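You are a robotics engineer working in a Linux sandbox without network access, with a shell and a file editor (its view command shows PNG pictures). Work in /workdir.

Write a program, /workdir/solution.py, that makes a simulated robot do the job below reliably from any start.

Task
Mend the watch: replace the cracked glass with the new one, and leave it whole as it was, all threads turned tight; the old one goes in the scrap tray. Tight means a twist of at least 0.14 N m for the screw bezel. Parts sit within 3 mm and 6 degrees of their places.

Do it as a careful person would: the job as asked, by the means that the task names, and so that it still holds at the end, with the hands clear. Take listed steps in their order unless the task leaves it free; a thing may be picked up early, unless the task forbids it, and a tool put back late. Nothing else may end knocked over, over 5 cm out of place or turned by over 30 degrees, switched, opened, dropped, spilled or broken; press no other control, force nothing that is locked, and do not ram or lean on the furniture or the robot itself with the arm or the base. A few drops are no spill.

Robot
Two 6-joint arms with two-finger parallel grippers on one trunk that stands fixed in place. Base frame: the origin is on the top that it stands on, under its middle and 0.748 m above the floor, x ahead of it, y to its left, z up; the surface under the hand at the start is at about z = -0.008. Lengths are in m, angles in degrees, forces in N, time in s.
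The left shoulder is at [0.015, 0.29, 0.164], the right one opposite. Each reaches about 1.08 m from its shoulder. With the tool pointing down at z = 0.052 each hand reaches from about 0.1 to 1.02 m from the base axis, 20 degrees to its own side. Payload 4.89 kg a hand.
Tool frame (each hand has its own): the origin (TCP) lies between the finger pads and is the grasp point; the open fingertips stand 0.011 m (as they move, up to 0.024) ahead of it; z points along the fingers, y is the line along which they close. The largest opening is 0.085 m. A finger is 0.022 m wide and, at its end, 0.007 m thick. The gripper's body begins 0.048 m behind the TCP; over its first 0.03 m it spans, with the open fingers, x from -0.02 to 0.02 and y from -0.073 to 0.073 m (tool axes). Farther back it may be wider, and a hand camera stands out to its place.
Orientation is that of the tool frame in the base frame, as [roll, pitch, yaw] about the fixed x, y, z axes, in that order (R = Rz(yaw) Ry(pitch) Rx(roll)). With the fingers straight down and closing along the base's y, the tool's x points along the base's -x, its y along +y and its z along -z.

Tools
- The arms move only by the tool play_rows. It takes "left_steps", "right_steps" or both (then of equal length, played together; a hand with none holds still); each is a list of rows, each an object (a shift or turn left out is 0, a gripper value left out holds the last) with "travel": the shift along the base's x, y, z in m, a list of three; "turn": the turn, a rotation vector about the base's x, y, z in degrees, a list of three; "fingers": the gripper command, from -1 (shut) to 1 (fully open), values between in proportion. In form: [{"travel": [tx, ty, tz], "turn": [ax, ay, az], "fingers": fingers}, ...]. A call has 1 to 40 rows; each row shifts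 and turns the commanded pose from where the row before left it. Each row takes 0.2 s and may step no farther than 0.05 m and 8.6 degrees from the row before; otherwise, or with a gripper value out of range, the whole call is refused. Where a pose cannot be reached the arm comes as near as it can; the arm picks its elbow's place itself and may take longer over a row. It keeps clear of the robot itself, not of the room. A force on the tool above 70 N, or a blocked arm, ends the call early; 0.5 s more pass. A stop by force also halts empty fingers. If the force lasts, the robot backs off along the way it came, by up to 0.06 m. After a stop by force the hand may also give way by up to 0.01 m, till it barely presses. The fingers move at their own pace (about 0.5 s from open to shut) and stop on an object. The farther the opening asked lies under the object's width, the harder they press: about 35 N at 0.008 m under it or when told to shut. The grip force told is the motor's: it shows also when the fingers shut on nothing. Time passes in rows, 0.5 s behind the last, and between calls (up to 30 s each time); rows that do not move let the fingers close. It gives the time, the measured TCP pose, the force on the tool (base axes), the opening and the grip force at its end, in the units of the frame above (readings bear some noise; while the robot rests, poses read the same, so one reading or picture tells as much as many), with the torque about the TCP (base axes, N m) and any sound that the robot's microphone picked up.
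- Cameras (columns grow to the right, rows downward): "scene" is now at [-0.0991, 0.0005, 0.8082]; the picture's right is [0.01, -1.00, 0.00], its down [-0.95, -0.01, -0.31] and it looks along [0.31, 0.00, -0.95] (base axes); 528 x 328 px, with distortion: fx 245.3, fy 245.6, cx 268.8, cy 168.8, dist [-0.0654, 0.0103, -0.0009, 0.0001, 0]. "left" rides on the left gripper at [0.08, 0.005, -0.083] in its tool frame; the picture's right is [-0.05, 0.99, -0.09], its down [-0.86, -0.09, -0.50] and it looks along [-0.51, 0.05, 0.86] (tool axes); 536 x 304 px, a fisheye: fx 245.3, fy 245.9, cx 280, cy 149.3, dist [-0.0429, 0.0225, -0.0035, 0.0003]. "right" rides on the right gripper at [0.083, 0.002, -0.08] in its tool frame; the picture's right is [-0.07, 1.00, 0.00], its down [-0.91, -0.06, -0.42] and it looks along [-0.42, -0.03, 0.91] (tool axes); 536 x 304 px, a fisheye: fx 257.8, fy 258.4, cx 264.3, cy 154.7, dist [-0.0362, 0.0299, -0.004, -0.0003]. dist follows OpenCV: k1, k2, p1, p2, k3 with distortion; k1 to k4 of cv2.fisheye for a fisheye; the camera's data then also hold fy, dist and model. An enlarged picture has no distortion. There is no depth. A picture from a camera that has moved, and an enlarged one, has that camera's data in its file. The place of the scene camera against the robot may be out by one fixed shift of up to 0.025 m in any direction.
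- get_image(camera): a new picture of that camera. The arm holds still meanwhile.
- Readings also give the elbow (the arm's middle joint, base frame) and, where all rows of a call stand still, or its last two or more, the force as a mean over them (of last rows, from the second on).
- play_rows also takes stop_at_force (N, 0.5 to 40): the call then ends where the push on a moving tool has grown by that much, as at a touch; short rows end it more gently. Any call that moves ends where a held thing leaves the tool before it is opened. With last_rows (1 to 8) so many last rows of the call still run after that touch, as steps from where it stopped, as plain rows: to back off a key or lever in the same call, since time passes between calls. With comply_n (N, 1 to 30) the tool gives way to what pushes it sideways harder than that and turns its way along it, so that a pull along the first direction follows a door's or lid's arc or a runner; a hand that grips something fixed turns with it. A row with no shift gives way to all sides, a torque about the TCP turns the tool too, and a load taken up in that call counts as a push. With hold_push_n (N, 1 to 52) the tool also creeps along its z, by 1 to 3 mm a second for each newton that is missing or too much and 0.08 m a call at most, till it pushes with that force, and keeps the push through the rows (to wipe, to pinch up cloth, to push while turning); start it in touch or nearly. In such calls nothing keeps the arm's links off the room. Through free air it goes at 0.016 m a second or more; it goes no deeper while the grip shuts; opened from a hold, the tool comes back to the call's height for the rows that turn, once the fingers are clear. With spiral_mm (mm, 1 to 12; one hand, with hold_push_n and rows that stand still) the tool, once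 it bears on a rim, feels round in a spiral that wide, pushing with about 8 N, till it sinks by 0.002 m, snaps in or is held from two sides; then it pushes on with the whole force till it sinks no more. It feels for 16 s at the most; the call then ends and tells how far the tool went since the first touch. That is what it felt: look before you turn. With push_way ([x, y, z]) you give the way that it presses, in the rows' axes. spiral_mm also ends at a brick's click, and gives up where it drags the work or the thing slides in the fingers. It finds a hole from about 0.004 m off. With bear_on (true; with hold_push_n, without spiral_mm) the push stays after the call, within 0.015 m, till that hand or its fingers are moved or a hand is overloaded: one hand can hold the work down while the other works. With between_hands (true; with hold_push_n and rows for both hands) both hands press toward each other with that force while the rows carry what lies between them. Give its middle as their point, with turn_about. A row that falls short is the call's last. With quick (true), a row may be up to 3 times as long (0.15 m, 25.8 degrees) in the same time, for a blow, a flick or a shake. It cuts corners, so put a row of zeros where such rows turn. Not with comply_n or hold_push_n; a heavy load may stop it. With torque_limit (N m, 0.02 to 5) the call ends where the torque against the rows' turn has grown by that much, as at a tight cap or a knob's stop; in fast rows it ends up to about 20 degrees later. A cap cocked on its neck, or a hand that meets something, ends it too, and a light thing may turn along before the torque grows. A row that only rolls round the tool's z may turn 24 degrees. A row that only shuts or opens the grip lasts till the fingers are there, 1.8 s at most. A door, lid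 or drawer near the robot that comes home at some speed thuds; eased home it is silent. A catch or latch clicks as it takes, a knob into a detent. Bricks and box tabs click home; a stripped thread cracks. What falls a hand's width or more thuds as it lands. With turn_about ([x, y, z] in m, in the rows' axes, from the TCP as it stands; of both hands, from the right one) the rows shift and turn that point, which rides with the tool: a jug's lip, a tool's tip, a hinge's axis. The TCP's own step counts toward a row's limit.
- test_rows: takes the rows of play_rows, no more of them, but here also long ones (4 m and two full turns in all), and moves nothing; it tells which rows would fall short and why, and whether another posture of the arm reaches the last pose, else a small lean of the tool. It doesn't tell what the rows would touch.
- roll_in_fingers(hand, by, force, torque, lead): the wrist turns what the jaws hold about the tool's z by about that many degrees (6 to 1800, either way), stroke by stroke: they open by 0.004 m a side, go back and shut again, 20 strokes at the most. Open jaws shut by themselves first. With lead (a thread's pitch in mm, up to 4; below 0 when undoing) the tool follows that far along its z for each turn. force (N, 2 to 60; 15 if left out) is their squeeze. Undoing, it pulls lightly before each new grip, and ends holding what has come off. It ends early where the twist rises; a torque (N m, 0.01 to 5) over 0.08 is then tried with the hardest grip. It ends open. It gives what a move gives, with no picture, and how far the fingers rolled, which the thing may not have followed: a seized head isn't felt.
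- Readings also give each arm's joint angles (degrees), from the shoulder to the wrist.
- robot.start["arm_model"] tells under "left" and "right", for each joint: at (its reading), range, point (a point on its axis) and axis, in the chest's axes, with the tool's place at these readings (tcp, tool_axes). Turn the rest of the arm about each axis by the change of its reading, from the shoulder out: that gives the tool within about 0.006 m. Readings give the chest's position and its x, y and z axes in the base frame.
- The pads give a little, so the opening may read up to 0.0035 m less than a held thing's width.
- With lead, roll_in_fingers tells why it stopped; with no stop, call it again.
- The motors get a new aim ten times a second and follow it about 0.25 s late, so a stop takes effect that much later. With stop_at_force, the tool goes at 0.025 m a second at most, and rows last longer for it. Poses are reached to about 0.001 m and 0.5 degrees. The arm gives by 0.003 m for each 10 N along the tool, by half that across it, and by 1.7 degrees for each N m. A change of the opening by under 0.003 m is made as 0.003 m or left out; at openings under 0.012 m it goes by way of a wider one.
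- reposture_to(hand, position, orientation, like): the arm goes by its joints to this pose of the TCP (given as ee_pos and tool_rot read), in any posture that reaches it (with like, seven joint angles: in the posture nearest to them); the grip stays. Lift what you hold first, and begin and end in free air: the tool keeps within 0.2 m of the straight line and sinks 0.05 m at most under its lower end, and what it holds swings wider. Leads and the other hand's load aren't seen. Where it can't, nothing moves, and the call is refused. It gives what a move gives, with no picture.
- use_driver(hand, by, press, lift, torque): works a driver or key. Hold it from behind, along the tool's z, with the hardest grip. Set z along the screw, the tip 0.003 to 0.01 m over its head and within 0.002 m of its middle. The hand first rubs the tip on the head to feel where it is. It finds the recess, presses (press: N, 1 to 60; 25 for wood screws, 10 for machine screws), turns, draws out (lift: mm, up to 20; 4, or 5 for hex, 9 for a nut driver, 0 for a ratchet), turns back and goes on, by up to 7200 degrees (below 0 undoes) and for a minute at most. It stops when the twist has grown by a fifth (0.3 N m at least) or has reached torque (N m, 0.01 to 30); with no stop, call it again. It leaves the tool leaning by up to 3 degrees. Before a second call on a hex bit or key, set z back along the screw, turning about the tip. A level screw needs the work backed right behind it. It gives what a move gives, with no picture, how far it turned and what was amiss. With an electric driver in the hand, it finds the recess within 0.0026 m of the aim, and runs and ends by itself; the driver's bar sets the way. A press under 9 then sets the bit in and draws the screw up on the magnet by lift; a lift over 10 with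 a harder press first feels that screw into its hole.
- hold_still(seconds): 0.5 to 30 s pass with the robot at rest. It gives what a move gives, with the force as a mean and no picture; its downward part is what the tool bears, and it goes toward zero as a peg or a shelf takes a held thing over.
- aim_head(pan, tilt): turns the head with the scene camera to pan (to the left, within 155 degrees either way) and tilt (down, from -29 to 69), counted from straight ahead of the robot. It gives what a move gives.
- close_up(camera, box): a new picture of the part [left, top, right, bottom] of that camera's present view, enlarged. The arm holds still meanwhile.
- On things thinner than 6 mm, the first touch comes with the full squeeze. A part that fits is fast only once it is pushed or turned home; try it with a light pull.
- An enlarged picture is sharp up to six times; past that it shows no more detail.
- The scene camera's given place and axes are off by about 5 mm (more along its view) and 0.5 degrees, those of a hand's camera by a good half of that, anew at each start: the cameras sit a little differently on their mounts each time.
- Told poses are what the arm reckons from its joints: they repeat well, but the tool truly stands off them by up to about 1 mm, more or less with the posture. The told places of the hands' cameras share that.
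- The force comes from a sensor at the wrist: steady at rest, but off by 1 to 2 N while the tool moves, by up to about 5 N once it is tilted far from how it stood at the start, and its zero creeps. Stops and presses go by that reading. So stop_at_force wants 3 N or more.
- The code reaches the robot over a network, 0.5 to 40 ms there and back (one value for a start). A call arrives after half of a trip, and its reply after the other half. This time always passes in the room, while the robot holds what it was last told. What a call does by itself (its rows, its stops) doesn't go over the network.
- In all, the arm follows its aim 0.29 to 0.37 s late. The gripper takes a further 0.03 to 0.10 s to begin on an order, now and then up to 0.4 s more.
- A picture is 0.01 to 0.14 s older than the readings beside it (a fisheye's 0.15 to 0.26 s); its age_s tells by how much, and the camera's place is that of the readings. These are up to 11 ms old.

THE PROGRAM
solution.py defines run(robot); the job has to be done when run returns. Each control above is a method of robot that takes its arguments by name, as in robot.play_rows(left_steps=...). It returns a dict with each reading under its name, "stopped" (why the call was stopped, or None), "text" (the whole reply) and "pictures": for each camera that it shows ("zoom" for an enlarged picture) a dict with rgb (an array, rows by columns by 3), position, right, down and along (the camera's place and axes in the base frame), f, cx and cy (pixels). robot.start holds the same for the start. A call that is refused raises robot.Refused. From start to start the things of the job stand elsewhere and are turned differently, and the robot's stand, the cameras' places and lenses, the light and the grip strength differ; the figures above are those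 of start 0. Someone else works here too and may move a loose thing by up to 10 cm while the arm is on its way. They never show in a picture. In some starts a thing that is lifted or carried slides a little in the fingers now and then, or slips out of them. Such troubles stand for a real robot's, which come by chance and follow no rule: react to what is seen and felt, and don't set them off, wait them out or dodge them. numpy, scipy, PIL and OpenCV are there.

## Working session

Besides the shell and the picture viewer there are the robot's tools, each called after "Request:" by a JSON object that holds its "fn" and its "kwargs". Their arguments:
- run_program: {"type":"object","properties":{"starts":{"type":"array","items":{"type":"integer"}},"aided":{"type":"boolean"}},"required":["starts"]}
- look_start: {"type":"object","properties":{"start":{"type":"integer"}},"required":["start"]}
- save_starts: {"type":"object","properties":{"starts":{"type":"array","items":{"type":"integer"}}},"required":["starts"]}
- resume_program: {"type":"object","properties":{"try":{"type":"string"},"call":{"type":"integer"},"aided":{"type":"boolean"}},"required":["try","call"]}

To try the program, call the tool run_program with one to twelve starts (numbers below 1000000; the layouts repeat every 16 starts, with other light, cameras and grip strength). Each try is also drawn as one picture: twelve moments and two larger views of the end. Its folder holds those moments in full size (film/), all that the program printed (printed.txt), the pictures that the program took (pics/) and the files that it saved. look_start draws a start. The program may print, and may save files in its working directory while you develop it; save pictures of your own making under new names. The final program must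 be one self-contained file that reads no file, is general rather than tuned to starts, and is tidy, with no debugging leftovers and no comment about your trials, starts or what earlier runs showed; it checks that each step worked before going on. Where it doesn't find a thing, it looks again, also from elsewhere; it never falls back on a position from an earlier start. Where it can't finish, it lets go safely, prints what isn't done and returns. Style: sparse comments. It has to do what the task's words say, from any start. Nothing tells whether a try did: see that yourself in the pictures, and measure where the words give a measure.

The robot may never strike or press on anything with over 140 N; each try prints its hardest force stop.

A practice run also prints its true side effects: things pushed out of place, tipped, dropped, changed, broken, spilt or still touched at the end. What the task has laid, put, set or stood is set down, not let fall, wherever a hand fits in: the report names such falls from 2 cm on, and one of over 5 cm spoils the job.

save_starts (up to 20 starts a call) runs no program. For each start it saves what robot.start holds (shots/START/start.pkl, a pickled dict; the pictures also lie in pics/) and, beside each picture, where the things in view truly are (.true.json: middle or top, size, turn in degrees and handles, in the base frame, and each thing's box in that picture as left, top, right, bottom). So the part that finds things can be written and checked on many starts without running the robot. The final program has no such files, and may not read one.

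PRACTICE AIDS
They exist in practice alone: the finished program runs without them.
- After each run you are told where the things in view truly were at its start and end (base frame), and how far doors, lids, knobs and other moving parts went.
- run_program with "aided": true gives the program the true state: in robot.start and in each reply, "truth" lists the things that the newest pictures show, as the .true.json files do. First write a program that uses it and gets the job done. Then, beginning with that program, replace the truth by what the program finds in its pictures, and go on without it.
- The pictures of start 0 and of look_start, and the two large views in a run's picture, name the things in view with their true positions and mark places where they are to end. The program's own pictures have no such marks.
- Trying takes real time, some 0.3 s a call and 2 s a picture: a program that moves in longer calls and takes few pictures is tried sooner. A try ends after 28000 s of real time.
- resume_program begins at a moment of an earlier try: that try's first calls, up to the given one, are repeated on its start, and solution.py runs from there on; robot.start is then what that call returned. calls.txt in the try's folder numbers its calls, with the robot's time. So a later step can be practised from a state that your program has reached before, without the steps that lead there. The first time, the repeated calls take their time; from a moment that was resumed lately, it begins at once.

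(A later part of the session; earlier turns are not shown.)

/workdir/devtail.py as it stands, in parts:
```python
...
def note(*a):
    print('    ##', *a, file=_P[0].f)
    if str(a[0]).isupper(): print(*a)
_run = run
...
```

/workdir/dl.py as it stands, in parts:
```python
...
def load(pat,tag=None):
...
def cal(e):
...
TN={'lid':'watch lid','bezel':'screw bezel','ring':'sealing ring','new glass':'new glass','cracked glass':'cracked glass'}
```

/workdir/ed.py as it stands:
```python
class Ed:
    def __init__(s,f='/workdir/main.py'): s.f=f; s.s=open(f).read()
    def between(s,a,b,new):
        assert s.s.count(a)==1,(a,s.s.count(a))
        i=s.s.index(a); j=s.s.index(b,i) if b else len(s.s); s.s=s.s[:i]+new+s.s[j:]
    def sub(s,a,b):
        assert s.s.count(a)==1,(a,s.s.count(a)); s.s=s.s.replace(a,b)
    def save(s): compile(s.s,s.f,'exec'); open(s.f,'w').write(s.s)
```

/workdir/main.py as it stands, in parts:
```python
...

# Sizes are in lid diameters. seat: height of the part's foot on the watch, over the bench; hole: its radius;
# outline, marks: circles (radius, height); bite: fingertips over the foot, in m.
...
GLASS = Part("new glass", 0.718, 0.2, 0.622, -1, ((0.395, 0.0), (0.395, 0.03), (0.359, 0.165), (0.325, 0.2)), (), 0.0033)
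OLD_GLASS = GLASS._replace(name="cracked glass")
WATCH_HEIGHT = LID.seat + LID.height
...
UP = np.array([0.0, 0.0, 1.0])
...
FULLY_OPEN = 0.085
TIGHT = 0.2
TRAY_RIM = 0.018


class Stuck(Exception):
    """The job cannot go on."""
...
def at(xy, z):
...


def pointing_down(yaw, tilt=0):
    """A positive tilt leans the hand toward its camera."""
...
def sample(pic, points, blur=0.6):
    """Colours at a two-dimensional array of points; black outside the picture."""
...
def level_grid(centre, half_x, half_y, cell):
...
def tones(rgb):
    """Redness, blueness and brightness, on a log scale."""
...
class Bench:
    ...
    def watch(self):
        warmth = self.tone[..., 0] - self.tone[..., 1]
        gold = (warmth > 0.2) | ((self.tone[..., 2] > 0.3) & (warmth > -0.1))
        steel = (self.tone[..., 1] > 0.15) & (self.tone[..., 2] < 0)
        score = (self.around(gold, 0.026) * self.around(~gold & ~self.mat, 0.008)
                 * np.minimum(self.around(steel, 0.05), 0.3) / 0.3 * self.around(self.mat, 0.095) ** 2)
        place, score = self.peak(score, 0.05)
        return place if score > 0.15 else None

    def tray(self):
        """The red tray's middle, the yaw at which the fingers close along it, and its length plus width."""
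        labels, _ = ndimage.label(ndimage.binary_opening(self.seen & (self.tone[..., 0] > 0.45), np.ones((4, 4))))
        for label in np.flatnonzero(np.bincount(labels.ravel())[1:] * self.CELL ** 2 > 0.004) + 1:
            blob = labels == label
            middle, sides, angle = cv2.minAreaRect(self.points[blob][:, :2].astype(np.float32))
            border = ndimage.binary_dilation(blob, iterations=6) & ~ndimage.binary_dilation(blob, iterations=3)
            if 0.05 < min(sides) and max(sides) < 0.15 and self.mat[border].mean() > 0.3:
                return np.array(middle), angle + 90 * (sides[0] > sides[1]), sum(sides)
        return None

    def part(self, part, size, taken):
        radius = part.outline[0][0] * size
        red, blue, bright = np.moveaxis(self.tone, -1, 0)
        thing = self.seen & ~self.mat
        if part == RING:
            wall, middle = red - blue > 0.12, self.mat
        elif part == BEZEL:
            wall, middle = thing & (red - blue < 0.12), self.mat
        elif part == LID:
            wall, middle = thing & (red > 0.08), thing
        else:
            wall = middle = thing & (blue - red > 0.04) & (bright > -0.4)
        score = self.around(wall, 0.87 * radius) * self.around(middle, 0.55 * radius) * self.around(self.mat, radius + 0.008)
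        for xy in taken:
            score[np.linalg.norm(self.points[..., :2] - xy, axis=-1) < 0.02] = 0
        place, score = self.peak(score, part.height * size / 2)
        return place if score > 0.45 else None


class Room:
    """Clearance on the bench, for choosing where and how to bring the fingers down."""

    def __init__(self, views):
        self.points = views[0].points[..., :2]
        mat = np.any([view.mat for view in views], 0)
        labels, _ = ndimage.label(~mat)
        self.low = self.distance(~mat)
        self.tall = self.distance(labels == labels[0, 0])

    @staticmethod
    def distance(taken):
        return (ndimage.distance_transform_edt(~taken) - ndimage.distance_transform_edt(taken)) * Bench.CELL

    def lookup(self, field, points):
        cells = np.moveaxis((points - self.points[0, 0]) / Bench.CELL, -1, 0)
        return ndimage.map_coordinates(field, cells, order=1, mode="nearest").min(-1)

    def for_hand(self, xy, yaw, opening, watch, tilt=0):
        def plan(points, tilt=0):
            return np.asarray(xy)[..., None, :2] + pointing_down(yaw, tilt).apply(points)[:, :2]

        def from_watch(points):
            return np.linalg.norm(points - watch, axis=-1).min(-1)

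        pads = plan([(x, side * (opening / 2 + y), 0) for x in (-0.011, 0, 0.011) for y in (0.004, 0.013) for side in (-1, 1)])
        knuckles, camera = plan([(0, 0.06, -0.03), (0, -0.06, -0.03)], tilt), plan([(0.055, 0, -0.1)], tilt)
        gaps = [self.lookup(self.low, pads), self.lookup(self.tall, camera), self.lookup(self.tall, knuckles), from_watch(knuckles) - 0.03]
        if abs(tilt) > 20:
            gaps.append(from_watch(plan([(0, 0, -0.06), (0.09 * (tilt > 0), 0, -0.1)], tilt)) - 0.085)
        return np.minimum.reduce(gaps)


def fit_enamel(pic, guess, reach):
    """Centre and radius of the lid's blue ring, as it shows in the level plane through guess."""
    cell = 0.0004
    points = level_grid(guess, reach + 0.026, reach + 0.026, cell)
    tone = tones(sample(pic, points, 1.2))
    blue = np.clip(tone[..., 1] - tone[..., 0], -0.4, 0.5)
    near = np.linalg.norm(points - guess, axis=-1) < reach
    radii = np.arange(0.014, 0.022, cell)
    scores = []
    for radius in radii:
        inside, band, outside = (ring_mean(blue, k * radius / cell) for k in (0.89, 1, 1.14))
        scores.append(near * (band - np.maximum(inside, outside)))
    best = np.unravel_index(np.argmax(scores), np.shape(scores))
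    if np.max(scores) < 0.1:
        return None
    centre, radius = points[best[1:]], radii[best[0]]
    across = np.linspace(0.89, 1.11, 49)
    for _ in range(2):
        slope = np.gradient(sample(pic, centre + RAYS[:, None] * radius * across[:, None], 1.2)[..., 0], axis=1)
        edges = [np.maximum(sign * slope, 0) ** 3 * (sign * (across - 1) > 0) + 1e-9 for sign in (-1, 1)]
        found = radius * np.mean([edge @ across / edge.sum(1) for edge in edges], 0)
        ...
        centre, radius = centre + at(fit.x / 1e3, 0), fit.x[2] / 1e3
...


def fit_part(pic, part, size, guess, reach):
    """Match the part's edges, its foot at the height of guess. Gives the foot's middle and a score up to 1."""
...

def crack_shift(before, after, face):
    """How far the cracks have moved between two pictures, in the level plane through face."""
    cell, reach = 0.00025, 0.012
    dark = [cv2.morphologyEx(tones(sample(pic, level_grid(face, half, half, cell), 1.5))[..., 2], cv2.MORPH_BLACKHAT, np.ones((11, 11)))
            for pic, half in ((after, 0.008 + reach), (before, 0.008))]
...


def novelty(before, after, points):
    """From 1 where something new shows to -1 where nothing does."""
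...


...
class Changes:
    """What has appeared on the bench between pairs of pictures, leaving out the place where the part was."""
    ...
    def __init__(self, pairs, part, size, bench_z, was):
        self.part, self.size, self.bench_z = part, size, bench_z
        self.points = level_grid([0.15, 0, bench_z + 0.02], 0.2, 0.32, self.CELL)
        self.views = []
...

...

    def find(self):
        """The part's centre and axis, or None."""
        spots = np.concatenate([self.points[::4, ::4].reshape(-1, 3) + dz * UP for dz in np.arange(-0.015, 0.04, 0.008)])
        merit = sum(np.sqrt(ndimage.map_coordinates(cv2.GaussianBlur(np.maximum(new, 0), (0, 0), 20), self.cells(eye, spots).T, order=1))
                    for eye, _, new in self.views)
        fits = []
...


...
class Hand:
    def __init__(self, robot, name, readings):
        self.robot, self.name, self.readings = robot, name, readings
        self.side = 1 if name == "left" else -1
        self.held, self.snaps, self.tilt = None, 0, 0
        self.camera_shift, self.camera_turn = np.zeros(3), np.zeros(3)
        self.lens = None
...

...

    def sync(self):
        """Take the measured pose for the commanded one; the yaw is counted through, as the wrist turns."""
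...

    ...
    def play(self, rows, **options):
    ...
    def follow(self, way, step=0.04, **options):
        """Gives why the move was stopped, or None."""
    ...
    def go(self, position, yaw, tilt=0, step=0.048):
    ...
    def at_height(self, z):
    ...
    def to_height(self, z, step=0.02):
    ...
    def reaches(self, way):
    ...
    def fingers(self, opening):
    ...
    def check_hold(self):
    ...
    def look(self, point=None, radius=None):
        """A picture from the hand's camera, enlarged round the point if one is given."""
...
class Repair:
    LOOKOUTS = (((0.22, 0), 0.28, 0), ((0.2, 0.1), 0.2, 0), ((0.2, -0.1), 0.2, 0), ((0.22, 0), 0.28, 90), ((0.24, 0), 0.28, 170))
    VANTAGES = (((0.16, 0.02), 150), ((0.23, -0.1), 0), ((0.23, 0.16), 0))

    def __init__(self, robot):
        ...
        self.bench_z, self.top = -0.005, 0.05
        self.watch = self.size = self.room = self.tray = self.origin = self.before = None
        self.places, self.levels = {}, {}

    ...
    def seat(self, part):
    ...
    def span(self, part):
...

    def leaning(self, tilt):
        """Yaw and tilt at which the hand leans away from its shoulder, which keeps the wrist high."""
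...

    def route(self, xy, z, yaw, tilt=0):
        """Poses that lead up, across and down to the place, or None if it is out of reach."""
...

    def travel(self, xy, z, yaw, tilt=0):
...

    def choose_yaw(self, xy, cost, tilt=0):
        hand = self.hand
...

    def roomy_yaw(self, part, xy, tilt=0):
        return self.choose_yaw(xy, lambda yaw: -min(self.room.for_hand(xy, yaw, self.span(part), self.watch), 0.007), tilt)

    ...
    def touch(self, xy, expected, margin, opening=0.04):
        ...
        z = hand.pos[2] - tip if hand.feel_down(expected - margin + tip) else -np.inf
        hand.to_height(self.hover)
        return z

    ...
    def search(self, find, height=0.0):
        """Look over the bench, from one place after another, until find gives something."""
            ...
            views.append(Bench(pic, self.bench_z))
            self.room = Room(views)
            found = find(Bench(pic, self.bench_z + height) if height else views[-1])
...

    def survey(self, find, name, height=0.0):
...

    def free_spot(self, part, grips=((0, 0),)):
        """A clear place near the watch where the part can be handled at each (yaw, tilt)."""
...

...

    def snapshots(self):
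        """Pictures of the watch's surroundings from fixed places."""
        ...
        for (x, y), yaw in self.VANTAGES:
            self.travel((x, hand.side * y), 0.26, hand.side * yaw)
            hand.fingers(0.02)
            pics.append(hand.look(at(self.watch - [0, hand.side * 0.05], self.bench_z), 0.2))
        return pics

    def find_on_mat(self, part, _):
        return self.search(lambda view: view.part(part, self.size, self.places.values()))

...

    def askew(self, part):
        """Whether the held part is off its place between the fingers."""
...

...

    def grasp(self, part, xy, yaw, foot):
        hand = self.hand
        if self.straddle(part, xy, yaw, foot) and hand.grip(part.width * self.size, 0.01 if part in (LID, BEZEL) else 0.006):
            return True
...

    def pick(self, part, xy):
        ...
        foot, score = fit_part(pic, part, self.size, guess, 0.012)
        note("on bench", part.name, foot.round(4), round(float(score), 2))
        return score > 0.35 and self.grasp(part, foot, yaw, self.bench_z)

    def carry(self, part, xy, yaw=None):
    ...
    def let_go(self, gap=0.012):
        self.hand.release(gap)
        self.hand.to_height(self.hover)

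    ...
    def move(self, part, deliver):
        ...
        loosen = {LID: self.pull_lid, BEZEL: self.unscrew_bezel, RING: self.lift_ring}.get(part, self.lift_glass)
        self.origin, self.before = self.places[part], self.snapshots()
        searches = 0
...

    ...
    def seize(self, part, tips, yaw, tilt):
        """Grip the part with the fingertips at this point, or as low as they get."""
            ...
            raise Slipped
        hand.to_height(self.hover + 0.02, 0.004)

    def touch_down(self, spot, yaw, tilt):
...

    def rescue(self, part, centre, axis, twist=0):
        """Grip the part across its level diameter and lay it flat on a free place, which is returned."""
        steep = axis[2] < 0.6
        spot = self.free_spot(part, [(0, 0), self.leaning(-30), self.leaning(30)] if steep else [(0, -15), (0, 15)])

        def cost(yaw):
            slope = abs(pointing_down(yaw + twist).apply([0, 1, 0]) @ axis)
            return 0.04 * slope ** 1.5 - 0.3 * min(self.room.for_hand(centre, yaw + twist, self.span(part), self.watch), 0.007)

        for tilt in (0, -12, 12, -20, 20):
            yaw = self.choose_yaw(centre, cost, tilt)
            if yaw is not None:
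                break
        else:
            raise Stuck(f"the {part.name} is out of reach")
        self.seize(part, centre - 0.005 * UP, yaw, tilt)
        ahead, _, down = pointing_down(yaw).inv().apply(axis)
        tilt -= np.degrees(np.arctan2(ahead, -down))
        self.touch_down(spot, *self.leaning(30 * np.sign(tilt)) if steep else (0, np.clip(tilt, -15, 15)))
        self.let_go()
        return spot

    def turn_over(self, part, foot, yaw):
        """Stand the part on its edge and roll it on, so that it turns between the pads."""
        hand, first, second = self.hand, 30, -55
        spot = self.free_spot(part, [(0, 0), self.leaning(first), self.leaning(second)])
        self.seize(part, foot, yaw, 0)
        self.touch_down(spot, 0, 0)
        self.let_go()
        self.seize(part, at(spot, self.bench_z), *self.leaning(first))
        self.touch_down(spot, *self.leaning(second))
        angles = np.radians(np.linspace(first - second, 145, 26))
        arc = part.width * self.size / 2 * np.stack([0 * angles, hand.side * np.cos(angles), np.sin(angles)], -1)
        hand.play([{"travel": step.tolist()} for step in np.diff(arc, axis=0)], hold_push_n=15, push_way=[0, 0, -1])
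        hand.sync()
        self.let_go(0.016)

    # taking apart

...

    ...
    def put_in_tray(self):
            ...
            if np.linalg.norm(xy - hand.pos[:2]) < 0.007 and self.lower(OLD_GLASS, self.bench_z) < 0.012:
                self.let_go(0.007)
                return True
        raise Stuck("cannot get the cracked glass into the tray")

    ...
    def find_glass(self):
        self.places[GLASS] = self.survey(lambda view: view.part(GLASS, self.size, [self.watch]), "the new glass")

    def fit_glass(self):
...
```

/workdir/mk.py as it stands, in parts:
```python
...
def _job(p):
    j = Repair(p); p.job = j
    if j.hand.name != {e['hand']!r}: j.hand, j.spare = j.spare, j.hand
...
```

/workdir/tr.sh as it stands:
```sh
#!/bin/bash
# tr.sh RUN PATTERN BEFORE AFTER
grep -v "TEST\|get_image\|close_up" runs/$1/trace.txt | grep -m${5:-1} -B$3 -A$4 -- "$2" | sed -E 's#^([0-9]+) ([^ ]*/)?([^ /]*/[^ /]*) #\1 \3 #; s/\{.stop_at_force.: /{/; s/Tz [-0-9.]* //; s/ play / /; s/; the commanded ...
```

```bash
cd /workdir && python - <<'E'
from ed import *
e=Ed()
e.between("# Sizes are in lid diameters.","OLD_GLASS = ",'''# Sizes are in lid diameters. seat: height of the part's foot on the watch, over the bench; hole: its radius; bite: fingertips
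# over the foot, in m; outline, marks, underside: circles (radius, height), the last as they show when the part is upside down.
Part = namedtuple("Part", "name width height seat hole bite outline marks underside", defaults=((), ()))
LID = Part("lid", 1.0, 0.248, 0.625, 0.29, 0.003, ((0.5, 0), (0.5, 0.245)), ((0.292, 0.248), (0.335, 0.248)), ((0.465, 0.248),))
BEZEL = Part("bezel", 0.903, 0.17, 0.625, 0.375, 0.0025, ((0.452, 0), (0.452, 0.165)), ((0.37, 0.17),), ((0.37, 0), (0.452, 0.17)))
RING = Part("ring", 0.803, 0.104, 0.653, 0.365, 0.0006, ((0.402, 0), (0.402, 0.104)), ((0.373, 0.104),))
GLASS = Part("new glass", 0.718, 0.2, 0.622, -1, 0.0033, ((0.395, 0), (0.395, 0.03), (0.359, 0.165), (0.325, 0.2)))
''')
e.between("    def tray(self):","        radius = part.outline",'''    def red_tray(self):
        labels, _ = ndimage.label(ndimage.binary_opening(self.seen & (self.tone[..., 0] > 0.45), np.ones((4, 4))))
        for label in np.flatnonzero(np.bincount(labels.ravel())[1:] * self.CELL ** 2 > 0.004) + 1:
            blob = ndimage.binary_fill_holes(labels == label)
            sides = cv2.minAreaRect(self.points[blob][:, :2].astype(np.float32))[1]
            border = ndimage.binary_dilation(blob, iterations=6) & ~ndimage.binary_dilation(blob, iterations=3)
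            if 0.05 < min(sides) and max(sides) < 0.15 and self.mat[border].mean() > 0.3:
                return blob
        return labels < 0

    def tray(self):
        """The tray's middle, the yaw at which the fingers close along it, and its length plus width."""
        blob = self.red_tray()
        if not blob.any():
            return None
        middle, sides, angle = cv2.minAreaRect(self.points[blob][:, :2].astype(np.float32))
        return np.array(middle), angle + 90 * (sides[0] > sides[1]), sum(sides)

    def part(self, part, size, taken):
''')
e.sub('''        for xy in taken:
''','''        score[self.red_tray()] = 0
        for xy in taken:
''')
e.between("class Room:","    @staticmethod\n    def distance",'''class Room:
    """Clearance on the bench, for choosing where and how to bring a hand down."""

    def __init__(self, views, hand, watch):
        self.points, self.hand, self.watch = views[0].points[..., :2], hand, watch
        mat = np.any([view.mat for view in views], 0)
        labels, _ = ndimage.label(~mat)
        self.low = self.distance(~mat)
        self.tall = self.distance(labels == labels[0, 0])

''')
e.sub("cells = np.moveaxis((points - self.points[0, 0])","cells = np.moveaxis((points[..., :2] - self.points[0, 0])")
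e.between("    def for_hand(","def fit_enamel",'''    def from_watch(self, points):
        return np.linalg.norm(points[..., :2] - self.watch, axis=-1).min(-1)

    def for_hand(self, xy, opening, yaw, tilt=0):
        """The least gap round hand and wrist. Tall things are taken to slope back, as the leaflet does."""
        def placed(*points):
            return (np.asarray(xy)[..., :2] @ np.eye(2, 3) + 0.025 * UP)[..., None, :] + pointing_down(yaw, tilt).apply(points)

        pads = placed(*[(x, side * (opening / 2 + y), 0) for x in (-0.011, 0, 0.011) for y in (0.004, 0.013) for side in (-1, 1)])
        knuckles, camera, wrist = placed((0, 0.055, -0.04), (0, -0.055, -0.04)), placed((0.07, 0, -0.1)), placed((0, 0, -0.242))
        gaps = [self.lookup(self.low, pads), self.from_watch(pads) - BOW_REACH]
        for balls, radius in ((knuckles, 0.02), (camera, 0.025), (placed((0, 0, -0.12)), 0.05), (wrist, 0.06), (self.hand.forearm(wrist), 0.06)):
            height = balls[..., 0, 2]
            gaps.append(self.lookup(self.tall, balls) + 0.27 * height - radius)
            gaps.append(np.hypot(np.maximum(self.from_watch(balls) - 0.03, 0), np.maximum(height - 0.05, 0)) - radius)
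        return np.minimum.reduce(gaps)


''')
e.sub("TRAY_RIM = 0.018\n","TRAY_RIM = 0.018\nBOW_REACH = 0.068\n")
e.sub('''def crack_shift(''','''def upside_down(part):
    return part._replace(outline=tuple((radius, part.height - height) for radius, height in part.outline), marks=part.underside)


def dark_lines(pic, face, half):
    """Fine dark lines in the level plane through face, in cells of a quarter millimetre."""
    bright = tones(sample(pic, level_grid(face, half, half, 0.00025), 1.5))[..., 2]
    return cv2.GaussianBlur(cv2.morphologyEx(bright, cv2.MORPH_BLACKHAT, np.ones((11, 11))), (0, 0), 2)


def crack_shift(''')
e.between("    cell, reach = 0.00025, 0.012\n","def novelty",'''    match = cv2.matchTemplate(dark_lines(after, face, 0.02), dark_lines(before, face, 0.008), cv2.TM_CCOEFF_NORMED)
    _, best, _, where = cv2.minMaxLoc(match)
    return np.linalg.norm(np.array(where) * 0.00025 - 0.012) if best > 0.4 else np.inf


''')
e.sub('''    def find(self):
        """The part's centre and axis, or None."""
        spots = np.concatenate([self.points[::4, ::4].reshape(-1, 3) + dz * UP for dz in np.arange(-0.015, 0.04, 0.008)])
''','''    def find(self, room):
        """The part's centre and axis, or None."""
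        spots = np.concatenate([self.points[::4, ::4].reshape(-1, 3) + dz * UP for dz in np.arange(-0.015, 0.04, 0.008)])
        spots = spots[(room.lookup(room.tall, spots[:, None]) > 0) | (room.from_watch(spots[:, None]) < 0.12)]
''')
e.sub("level_grid([0.15, 0, bench_z + 0.02], 0.2, 0.32, self.CELL)","level_grid([0.17, 0, bench_z + 0.02], 0.23, 0.33, self.CELL)")
e.sub("if score > 0.15 else None\n\n\n# ---","if score > 0.18 else None\n\n\n# ---")
e.sub('''        self.side = 1 if name == "left" else -1
''','''        self.side = 1 if name == "left" else -1
        self.foot = np.array(readings["arm_model"][name]["point"][0][:2])
''')
e.sub('''    def sync(self):''','''    def forearm(self, wrist):
        """Roughly where the forearm ends when the wrist is at these points."""
        x, y = np.moveaxis(wrist[..., :2] - self.foot, -1, 0)
        pan = np.arctan2(y, x) + self.side * np.arcsin(0.134 / np.maximum(np.hypot(x, y), 0.134))
        back = -(0.09 - 0.127j * self.side) * np.exp(1j * pan)
        return np.stack([wrist[..., 0] + back.real, wrist[..., 1] + back.imag, 0 * pan + 0.26], -1)

    def sync(self):''')
e.sub("self.origin = self.before = None","None\n        self.origin = self.pics_before = self.room_before = None")
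e.sub("VANTAGES = (((0.16, 0.02), 150), ((0.23, -0.1), 0), ((0.23, 0.16), 0))","VANTAGES = (((0.16, 0.02), 150), ((0.25, -0.08), 0), ((0.25, 0.18), 0))")
e.between("    def leaning(self","    def route(","")
e.sub("-min(self.room.for_hand(xy, yaw, self.span(part), self.watch), 0.007), tilt)","-min(self.room.for_hand(xy, self.span(part), yaw), 0.007))")
e.sub("def roomy_yaw(self, part, xy, tilt=0):","def roomy_yaw(self, part, xy):")
e.sub('''    def choose_yaw(''','''    def rise(self, extra=0.0, step=0.02):
        """Up to hover; where the other arm is in the way, slantwise away from it."""
        hand, z = self.hand, self.hover + extra
        hand.follow([hand.at_height(z)], step)
        if not hand.reaches([hand.at_height(z + 0.002)]):
            hand.go(at(hand.aim + [0.01, hand.side * 0.04, 0], z), hand.yaw, step=0.02)
        hand.to_height(z)

    def choose_yaw(''')
e.s=e.s.replace("self.hand.to_height(self.hover)","self.rise()").replace("hand.to_height(self.hover)","self.rise()")
e.sub("hand.to_height(self.hover + 0.02, 0.004)","self.rise(0.02, 0.004)")
e.sub("Room(views)","Room(views, hand, self.watch)")
e.between("    def free_spot(self","    def snapshots(",'''    def best_spot(self, part, grips):
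        """A clear place near the watch where the part can be handled at each (yaw, tilt), or None."""
        room = self.room
        spots = room.points[::4, ::4].reshape(-1, 2)
        clear = np.min([room.lookup(room.low, spots[:, None]) - self.span(part) / 2,
                        room.from_watch(spots[:, None]) - BOW_REACH - self.span(part) / 2]
                       + [room.for_hand(spots, self.span(part) + 0.004, *grip) for grip in grips], 0)
        merit = np.minimum(clear, 0.022) - 0.06 * room.from_watch(spots[:, None]) - 0.04 * np.linalg.norm(spots - [0.22, 0], axis=1)
        merit[clear < 0.004] = -np.inf
        while np.isfinite(merit.max()):
            spot = spots[merit.argmax()]
            if all(self.route(spot - pointing_down(*grip).apply(back * UP)[:2], self.bench_z + 0.018, *grip)
                   for grip in grips for back in {0, 0.09 * bool(grip[1])}):
                return spot
            merit[np.linalg.norm(spots - spot, axis=1) < 0.025] = -np.inf
        return None

    def free_spot(self, part, grips=((0, 0),)):
        return self.survey(lambda _: self.best_spot(part, grips), f"a free place for the {part.name}")

    def leaning_spot(self, part, *tilts):
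        """A free place and a grip for each tilt. The hand leans away from its shoulder, which keeps the forearm high."""
        def find(_):
            for heading in (0, -20, 20, -40, -65, -90):
                grips = [(self.hand.side * (heading + (270 if tilt > 0 else 90)), tilt) for tilt in tilts]
                spot = self.best_spot(part, [(0, 0)] + grips)
                if spot is not None:
                    return spot, *grips
            return None

        return self.survey(find, f"room to turn the {part.name} over")

''')
e.sub("self.travel((x, hand.side * y), 0.26, hand.side * yaw)","self.travel((x, hand.side * y), 0.27, hand.side * yaw)")
e.sub("hand.look(at(self.watch - [0, hand.side * 0.05], self.bench_z), 0.2)","hand.look(at(self.watch + [0.02, -hand.side * 0.06], self.bench_z), 0.22)")
e.between("    def find_on_mat(","    def askew(",'''    def find_on_mat(self, part):
        taken = [xy for other, xy in self.places.items() if other != part]
        return self.search(lambda view: view.part(part, self.size, [self.watch, *taken]))

    def locate(self, part, attempt):
        """Where to take the lost part from. One that does not lie flat is first moved to the open mat."""
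        place = None if attempt % 2 else self.find_on_mat(part)
        if place is not None:
            return place
        was = at(self.origin, (self.seat(part) if self.origin is self.watch else self.bench_z) + part.height * self.size / 2)
        found = Changes(zip(self.pics_before, self.snapshots()), part, self.size, self.bench_z, was).find(self.room_before)
        if found is None or np.linalg.norm(found[0][:2] - self.watch) < 0.005:
            return self.watch
        return self.rescue(part, *found, twist=(0, 0, 25, -25)[attempt % 4])

''')
e.sub('''        note("on bench", part.name, foot.round(4), round(float(score), 2))
        return score > 0.35 and self.grasp(part, foot, yaw, self.bench_z)
''','''        top, reverse = fit_part(pic, upside_down(part), self.size, guess, 0.012)
        lines = np.percentile(dark_lines(pic, foot + part.height * self.size * UP, 0.008), 95)
        note("on bench", part.name, foot.round(4), round(float(score), 2), round(float(reverse), 2), round(float(lines), 3))
        if part != RING and reverse > max(score - 0.03, 0.42):
            self.turn_over(part, top, yaw)
            return False
        return score > 0.4 and self.grasp(part, foot, yaw, self.bench_z)
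''')
e.sub("self.origin, self.before = self.places[part], self.snapshots()","self.origin, self.pics_before, self.room_before = self.places[part], self.snapshots(), self.room")
e.between("    def rescue(self","    # taking apart",'''    def rescue(self, part, centre, axis, twist=0):
        """Grip the part across its level diameter and lay it flat on a free place, which is returned."""
        spot, *grips = self.leaning_spot(part, -30, 30) if axis[2] < 0.4 else [self.free_spot(part, [(0, -15), (0, 15)])]

        def cost(yaw):
            slope = abs(pointing_down(yaw + twist).apply([0, 1, 0]) @ axis)
            return 0.04 * slope ** 1.5 - 0.3 * min(self.room.for_hand(centre, self.span(part), yaw + twist), 0.007)

        for tilt in (0, -12, 12, -20, 20):
            yaw = self.choose_yaw(centre, cost, tilt)
            if yaw is not None:
                break
        else:
            raise Stuck(f"the {part.name} is out of reach")
        self.seize(part, centre - 0.005 * UP, yaw, tilt)
        ahead, _, down = pointing_down(yaw).inv().apply(axis)
        tilt -= np.degrees(np.arctan2(ahead, -down))
        self.touch_down(spot, *grips[int(tilt > 0)] if grips else (0, np.clip(tilt, -15, 15)))
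        self.let_go()
        return spot

    def turn_over(self, part, foot, yaw):
        """Stand the part on its edge and roll it on, so that it turns between the pads."""
        hand = self.hand
        spot, first, second = self.leaning_spot(part, 30, -50)
        self.seize(part, foot, yaw, 0)
        self.touch_down(spot, 0, 0)
        self.let_go()
        self.seize(part, at(spot, self.bench_z), *first)
        self.touch_down(spot, *second)
        hand.fingers(hand.opening - 0.0025)
        angles = np.radians(np.linspace(80, 145, 27))
        arc = pointing_down(hand.yaw).apply(np.stack([np.cos(angles), 0 * angles, -np.sin(angles)], -1)) * part.width * self.size / 2
        hand.play([{"travel": step.tolist()} for step in np.diff(arc, axis=0)], hold_push_n=22 if part == LID else 14, push_way=[0, 0, -1])
        hand.sync()
        self.let_go(0.016)

''')
e.sub('''        self.places[GLASS] = self.survey(lambda view: view.part(GLASS, self.size, [self.watch]), "the new glass")
''','''        self.places[GLASS] = self.find_on_mat(GLASS)
        if self.places[GLASS] is None:
            raise Stuck("cannot find the new glass")
''')
e.save()
d=Ed('/workdir/mk.py')
d.sub("    j = Repair(p)","    p.start.setdefault('arm_model', dict(left=dict(point=[[0.06,0.42]]), right=dict(point=[[0.06,-0.42]])))\n    j = Repair(p)")
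d.save()
E
cat > t14.py <<'E'
from dl import *
from main import *
for tag,pat,part in ((r'.*lift_ring:zoom','045_*',OLD_GLASS),('cls','045_*',GLASS),(r'.*fit_glass/put_on/pick:zoom','035_*',GLASS)):
    o=[];seen=set()
    for e in load(pat,tag):
        if part==GLASS and e['part']!='new glass': continue
        t=e['truth'][TN[part.name]]
        if (e['run'],t['tilt']>90) in seen: continue
        seen.add((e['run'],t['tilt']>90))
        d=dark_lines(cal(e),np.array(t['centre'])+0.005*UP,0.008)
        o.append('%.3f/%.3f%s'%(np.percentile(d,95),np.median(d),'i'*(t['tilt']>90)))
    print(part.name,*o)
E
python t14.py
```

```text
cracked glass 0.458/0.066 0.447/0.056 0.472/0.054 0.518/0.062 0.449/0.059 0.542/0.062 0.580/0.069 0.442/0.058 0.562/0.067
new glass 0.012/0.007 0.010/0.005 0.012/0.003i 0.007/0.003 0.154/0.002i 0.020/0.011 0.022/0.011i 0.005/0.002 0.010/0.003i 0.011/0.006 0.012/0.006i 0.018/0.010 0.014/0.007i
new glass 0.008/0.005 0.009/0.005 0.008/0.003 0.020/0.012 0.004/0.002 0.009/0.004 0.012/0.006 0.011/0.006 0.012/0.006
```

```bash
cd /workdir && python - <<'E'
from ed import *
e=Ed()
e.sub('''def crack_shift(''','''def cracked(pic, face):
    note("lines", round(float(np.percentile(dark_lines(pic, face, 0.008), 95)), 3))
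    return np.percentile(dark_lines(pic, face, 0.008), 95) > 0.08


def crack_shift(''')
e.sub('''        lines = np.percentile(dark_lines(pic, foot + part.height * self.size * UP, 0.008), 95)
''','')
e.sub(''', round(float(lines), 3))
        if part != RING and''',''')
        if part == OLD_GLASS and score > 0.4:
            if cracked(pic, foot + part.height * self.size * UP):
                return self.grasp(part, foot, yaw, self.bench_z, leeway=0.006)
            self.places[GLASS] = foot[:2]
            return False
        if part != RING and''')
e.sub("def grasp(self, part, xy, yaw, foot):","def grasp(self, part, xy, yaw, foot, leeway=0.002):")
e.sub("0.01 if part in (LID, BEZEL) else 0.006):","0.01 if part in (LID, BEZEL) else 0.006, leeway):")
e.sub('''                self.let_go(0.007)
                return True
''','''                face = hand.pos - 0.018 * UP
                self.let_go(0.007)
                return cracked(hand.look(face, 0.05), face)
''')
e.save()
E
cat > exp_slip.py <<'E'
def _experiment(p):
    TN = {'lid':'watch lid','bezel':'screw bezel','ring':'sealing ring'}
    rng = np.random.default_rng(int(abs(p.start['left_ee_pos'][0])*1e4) + int(p.start['pictures']['left']['rgb'].sum()) % 1000)
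    travel, move, locate = Repair.travel, Repair.move, Repair.locate
    armed = []
    def t_move(j, part, deliver):
        armed[:] = [part] if rng.random() < 0.55 else []
        move(j, part, deliver)
    def t_travel(j, xy, z, yaw, tilt=0):
        h = j.hand
        if armed and h.held:
            part = armed.pop(); a, b = h.aim[:2], np.array(xy)[:2]; L = np.linalg.norm(b-a); u = (b-a)/L
            d = rng.uniform(0.003, 0.075)
            if part == OLD_GLASS and rng.random() < 0.5: d = L - rng.uniform(0, 0.08)
            s = d if np.linalg.norm(a-j.watch) < 0.02 else L-d
            h.go(at(a+u*max(s-0.015, -0.01), z), h.yaw)
            w = h.opening
            h.play([{'travel': at(u*0.015,0).tolist()}, {'travel': at(u*0.01,0).tolist(), 'fingers': 2*(w+0.008)/FULLY_OPEN-1}]); h.sync()
            h.fingers(w-0.006); print('|', part.name[:3], round(d*1e3), end=' '); note('injected', part.name)
            h.check_hold()
        travel(j, xy, z, yaw, tilt)
    find = Changes.find
    def t_find(c, room):
        r = find(c, room); t = p.truth[TN.get(c.part.name, c.part.name)]
        print('F%s' % t['tilt'], None if r is None else round(1e3*np.linalg.norm(r[0]-t['centre'])), end=' ')
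        return r
    turn = Repair.turn_over
    def t_turn(*a):
        print('flip', end=' '); turn(*a)
    Repair.travel, Repair.move, Changes.find, Repair.turn_over = t_travel, t_move, t_find, t_turn
    _run(p)
E
sed -i "s/if str(a\[0\]).isupper(): print(\*a)/if str(a[0]).isupper(): print(a[0][0], *[str(x)[:3] for x in a[1:]], end=' ')/" devtail.py
cat main.py devtail.py exp_slip.py > solution.py
```

```text
(no output)
```

Request:
{"fn": "run_program", "kwargs": {"starts": [0,1,2,7,8,11], "aided": true}}

```text
start 0: the program ran to its end; ended at 1466 s after 1234 calls; force stops 1, the hardest at 70 N; side effects: none; picture: runs/046_start0/film.png
truly, at the start (base frame, m): new glass middle [0.167, 0.01, -0.003], turned -59.0 degrees; watch lid middle [0.097, 0.059, 0.033], turned -84.0 degrees; scrap tray top [0.119, -0.2, -0.005], turned -163.0 degrees; leaflet middle [0.437, -0.044, 0.126], turned -95.0 degrees
truly, at the end (base frame, m): new glass middle [0.096, 0.059, 0.032], turned 105.0 degrees; sealing ring middle [0.097, 0.059, 0.031], turned 10.0 degrees; screw bezel middle [0.097, 0.059, 0.031], turned -167.0 degrees; watch lid middle [0.097, 0.059, 0.033], turned -79.0 degrees; cracked glass middle [0.123, -0.195, 0.001], turned 7.0 degrees; scrap tray top [0.119, -0.2, -0.005], turned -163.0 degrees; scrap tray middle [0.119, -0.2, 0.0], turned -163.0 degrees; leaflet middle [0.437, -0.044, 0.126], turned -95.0 degrees; white frame middle [0.3, -0.97, 0.012], turned -84.0 degrees; lens rest middle [0.408, -0.959, 0.002], turned -84.0 degrees; frame rest middle [0.298, -0.971, -0.001], turned -84.0 degrees
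| lid 45 S lid F41 3 | new 4 S new flip S new F33 2 flip S new F180 4 flip | rin 20 S rin F27 1 | bez 20 S bez F12 2 | lid 15 S lid S lid F17 3 The watch is mended.

start 1: the program ran to its end; ended at 2634 s after 3107 calls; force stops 0; side effects: none; picture: runs/046_start1/film.png
truly, at the start (base frame, m): new glass middle [0.066, 0.176, 0.004], turned -165.0 degrees; watch lid middle [0.106, 0.076, 0.041], turned -89.0 degrees; cracked glass middle [0.106, 0.076, 0.039], turned -89.0 degrees; scrap tray top [0.12, -0.207, 0.002], turned -96.0 degrees; leaflet middle [0.365, -0.05, 0.129], turned -86.0 degrees
truly, at the end (base frame, m): 
| lid 53 S lid flip F180 3 flip | bez 54 S bez F40 1 S bez F0 1 | rin 36 S rin F38 1 | rin 50 S rin F90 19 S rin F90 5 | lid 49 S lid F0 94 flip flip F180 3 flip S lid flip F80 46 flip flip F180 4 flip Stopped: cannot get the lid to its place. Not done: click the lid on.

start 2: the program ran to its end; ended at 1172 s after 883 calls; force stops 0; side effects: none; picture: runs/046_start2/film.png
truly, at the start (base frame, m): new glass middle [0.11, -0.012, 0.005], turned 168.0 degrees; sealing ring middle [0.164, 0.111, 0.038], turned -88.0 degrees; watch lid middle [0.164, 0.111, 0.04], turned -88.0 degrees; cracked glass middle [0.164, 0.111, 0.039], turned -88.0 degrees; scrap tray top [0.184, -0.187, 0.003], turned -105.0 degrees; leaflet middle [0.432, 0.18, 0.138], turned -105.0 degrees
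truly, at the end (base frame, m): new glass middle [0.164, 0.111, 0.039], turned 168.0 degrees; sealing ring middle [0.164, 0.111, 0.038], turned 8.0 degrees; screw bezel middle [0.164, 0.111, 0.038], turned 139.0 degrees; watch lid middle [0.164, 0.111, 0.04], turned -27.0 degrees; cracked glass middle [0.185, -0.184, 0.009], turned -77.0 degrees; scrap tray top [0.184, -0.187, 0.003], turned -105.0 degrees; leaflet middle [0.432, 0.18, 0.138], turned -105.0 degrees; scrap tray middle [0.184, -0.187, 0.009], turned -105.0 degrees; white frame middle [0.296, -0.929, 0.019], turned -88.0 degrees; lens rest middle [0.404, -0.926, 0.009], turned -88.0 degrees; frame rest middle [0.294, -0.93, 0.006], turned -88.0 degrees
| lid 54 S lid F0 4 | bez 54 S bez F30 1 | rin 22 S rin | bez 21 S bez F47 6 | lid 6 S lid F34 2 The watch is mended.

start 7: the program ran to its end; ended at 1625 s after 1391 calls; force stops 0; side effects: none; picture: runs/046_start7/film.png
truly, at the start (base frame, m): new glass middle [0.193, -0.049, -0.004], turned 57.0 degrees; sealing ring middle [0.191, 0.141, 0.031], turned -95.0 degrees; watch lid middle [0.191, 0.141, 0.034], turned -95.0 degrees; cracked glass middle [0.191, 0.141, 0.032], turned -95.0 degrees; scrap tray top [0.187, -0.146, -0.006], turned -89.0 degrees; leaflet middle [0.435, 0.088, 0.117], turned -85.0 degrees
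truly, at the end (base frame, m): 
| lid 72 S lid flip F0 6 | bez 22 S bez F33 2 | rin 59 S rin | cra 61 S cra F33 1 S cra | new 69 S new flip F0 3 | rin 58 S rin | lid 48 S lid flip F0 4 S lid The watch is mended.

start 8: the program ran to its end; ended at 596 s after 487 calls; force stops 0; side effects: none; picture: runs/046_start8/film.png
truly, at the start (base frame, m): new glass middle [0.137, 0.003, -0.001], turned 32.0 degrees; watch lid middle [0.136, 0.148, 0.038], turned -84.0 degrees; cracked glass middle [0.136, 0.148, 0.037], turned -84.0 degrees; scrap tray top [0.178, -0.148, -0.002], turned -93.0 degrees; leaflet middle [0.416, 0.049, 0.116], turned -69.0 degrees
truly, at the end (base frame, m): new glass middle [0.137, 0.003, -0.001], turned 32.0 degrees; sealing ring middle [0.136, 0.148, 0.035], turned -90.0 degrees; screw bezel middle [0.136, 0.148, 0.038], turned 19.0 degrees; watch lid middle [0.215, 0.032, 0.001], turned 165.0 degrees; cracked glass middle [0.135, 0.148, 0.037], turned -83.0 degrees; scrap tray top [0.178, -0.148, -0.002], turned -93.0 degrees; leaflet middle [0.416, 0.049, 0.116], turned -69.0 degrees; scrap tray middle [0.178, -0.148, 0.003], turned -93.0 degrees; white frame middle [0.35, -0.879, 0.015], turned -84.0 degrees; frame rest middle [0.348, -0.879, 0.001], turned -84.0 degrees; lens rest middle [0.458, -0.867, 0.003], turned -84.0 degrees
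| lid 11 S lid S lid F31 8 | bez 5 S bez F0 None Stopped: the bezel turns without end. Not done: unscrew the bezel, take off the ring, scrap the cracked glass, fit the new glass, fit the ring, screw the bezel tight, click the lid on.

start 11: the program ran to its end; ended at 1530 s after 1405 calls; force stops 0; side effects: none; picture: runs/046_start11/film.png
truly, at the start (base frame, m): new glass middle [0.257, 0.044, 0.004], turned 126.0 degrees; sealing ring middle [0.204, -0.07, 0.036], turned 97.0 degrees; watch lid middle [0.204, -0.07, 0.038], turned 97.0 degrees; cracked glass middle [0.204, -0.07, 0.037], turned 97.0 degrees; scrap tray top [0.163, 0.232, 0.002], turned 91.0 degrees
truly, at the end (base frame, m): 
| lid 25 S lid flip S lid F180 2 flip flip F180 3 flip | cra 62 S cra | new 57 S new flip S new F0 59 S new flip S new F0 60 S new flip S new F0 59 S new flip S new F0 60 S new flip S new F0 59 S new flip S new F0 59 S new flip S new Stopped: cannot get the new glass to its place. Not done: fit the new glass, fit the ring, screw the bezel tight, click the lid on.
```

```bash
cd /workdir && ./tr.sh 046_start0 "hardest\|above 70\|70 N" 5 1 1 260; echo; ./tr.sh 046_start8 "fallen bezel" 0 9 1 330; for s in 0 1 7 11; do echo $s; grep -A1 "turn_over play {.hold\|turn_over/touch_down play.*-[45][0-9]\.[0-9], \|turn_over.*left the tool" runs/046_start$s/trace.txt | grep "hold_push\|left the tool" | sed -E 's#^([0-9]+) [^ ]*/([^ /]*) #\1 \2 #; s/\{.*\}//; s/Tz [-0-9.]* //; s/.stopped in.*//' ; done
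```

```text
466 seize/travel  t594 l [131.3, 5.5, 79.6] [0.1, 105.1] F [-0.3, 0.2, 0.2] op 62.4 0.0  
467 seize/travel  t594 l [131.2, 5.6, 59.0] [0.1, 105.0] F [-0.5, -0.1, 0.4] op 62.4 0.0  
468 rescue/seize {4.0} t599 l [131.0, 5.4, 33.1] [0.2, 105.0] F [-0.1, 0.3, 1.2] op 62.4 0.1 STOP 
    ## seize stopped 9.0
469 rescue/seize  t600 l [130.9, 5.5, 37.0] [0.2, 105.0] F [-0.4, 0.1, 0.3] op 62.4 0.0  
470 rescue/seize  t601 l [131.4, 5.2, 37.5] [-0.2, 105.0] F [0.2, 0.3, 0.6] op 34.1 0.7 STOP ['stops so far: 1, the hardest at 70 N', ' 1 (left hand): the force on the tool passed its limit at 70 N (the readings are from after the stop)
        > new glass [132, 3, 8] 33 -20.0

    ## fallen bezel [-0.24, -0.24, -0.24, -0.24, 0.0, 0.0, -0.33] [-67. 138.  60.] [ 0.3  -0.73  0.61]
430 grasp/straddle  t423 l [250.0, 179.6, 269.7] [0.0, 0.1] F [0.8, -0.8, 0.4] op 69.1 0.1  
432 straddle/travel  t425 l [135.6, 148.7, 85.0] [0.0, 0.1] F [0.9, 1.1, 1.0] op 69.1 0.1  
433 straddle/travel  t426 l [135.8, 148.6, 71.1] [0.0, 0.1] F [0.9, -0.3, 0.8] op 69.1 0.2  
434 grasp/straddle {4.0} t431 l [136.3, 148.3, 53.4] [0.0, 0.1] F [0.4, 0.1, 0.9] op 69.1 0.0  
435 turn_bezel/grasp  t433 l [136.4, 148.2, 53.5] [0.0, 0.1] F [0.9, -0.1, 0.5] op 54.0 41.4  
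436 unscrew_bezel/turn_bezel roll {'by': -720, 'force': 30, 'lead': -1.0} t446 l [135.3, 148.2, 53.7] [0.0, 17.0] F [1.3, -0.5, -0.4] op 66.7 0.0 STOP ['fingers rolled: -18.0', 'strokes: 2', 'stopped: it turns too hard, or the strokes slip, at about 1.16 N m']
        > sealing ring [136, 148, 35] 0 -90.0
437 grasp/straddle  t446 l [135.3, 148.2, 53.7] [0.0, 17.0] F [1.9, -0.5, 0.1] op 69.9 0.1  
439 straddle/travel  t447 l [135.4, 148.1, 71.0] [0.0, 17.0] F [0.0, 0.4, 0.7] op 69.9 0.1  
0
626 turn_over play  t810 l [270.5, 157.4, 13.7] [-179.8, -50.8, 89.5] F [-0.4, 9.5, 16.0] op 43.2 20.8  ['stops so far: 1, the hardest at 70 N']
1
203 turn_over play  t217 l [173.9, -50.1, 19.6] [-179.9, -51.1, 69.8] F [2.6, 8.4, 23.3] op 56.0 16.5  
380 turn_over play  t373 l [182.4, -40.3, 19.6] [-179.9, -51.0, 69.7] F [4.6, 11.2, 24.1] op 56.0 18.2  
1715 turn_over play  t1668 l [61.9, -112.9, 19.6] [-179.9, -50.9, 69.9] F [4.1, 11.5, 27.1] op 56.0 17.1  
1809 turn_over play  t1767 l [181.5, -57.4, 19.4] [-179.9, -50.9, 69.7] F [3.0, 10.5, 24.1] op 56.0 17.2  
2048 touch_down play  t1949 l [198.1, -8.0, 63.2] [179.7, -49.8, 70.0] F [-1.3, 0.0, -0.8] op 47.3 0.1 STOP [
2208 turn_over play  t2064 l [158.9, -67.2, 19.2] [-179.9, -51.3, 49.7] F [6.6, 12.1, 27.2] op 56.0 30.3  
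2511 turn_over play  t2270 l [182.4, -39.9, 19.6] [-179.9, -51.2, 69.6] F [4.6, 11.8, 25.3] op 56.0 30.2  
2658 turn_over play  t2373 l [133.8, -100.8, 19.6] [-179.9, -51.1, 49.7] F [7.0, 7.8, 24.3] op 56.0 15.5  
2972 turn_over play  t2578 l [222.3, 199.1, 19.2] [-179.9, -51.2, 69.8] F [4.2, 11.7, 24.0] op 56.0 29.8  
7
184 turn_over play  t200 l [125.8, 7.1, 11.3] [180.0, -51.3, 89.8] F [0.3, 17.7, 28.5] op 56.7 15.5  
769 turn_over play  t950 l [262.1, 212.4, 12.4] [179.9, -50.6, 90.2] F [-0.6, 10.6, 15.5] op 45.2 16.1  
1149 turn_over play  t1458 l [197.5, -34.1, 11.4] [179.9, -50.8, 69.8] F [4.5, 12.6, 24.9] op 56.7 26.9  
11
272 turn_over play  t307 r [102.0, -136.0, 19.4] [180.0, -51.2, -89.5] F [-1.1, -7.8, 24.4] op 52.4 31.0  
461 turn_over play  t447 r [102.1, -138.0, 19.4] [180.0, -51.7, -89.6] F [1.9, -13.8, 29.1] op 52.4 30.6  
617 turn_over play  t601 r [102.1, -136.5, 19.6] [180.0, -51.1, -90.0] F [-1.1, -8.6, 24.8] op 52.4 18.2  
```

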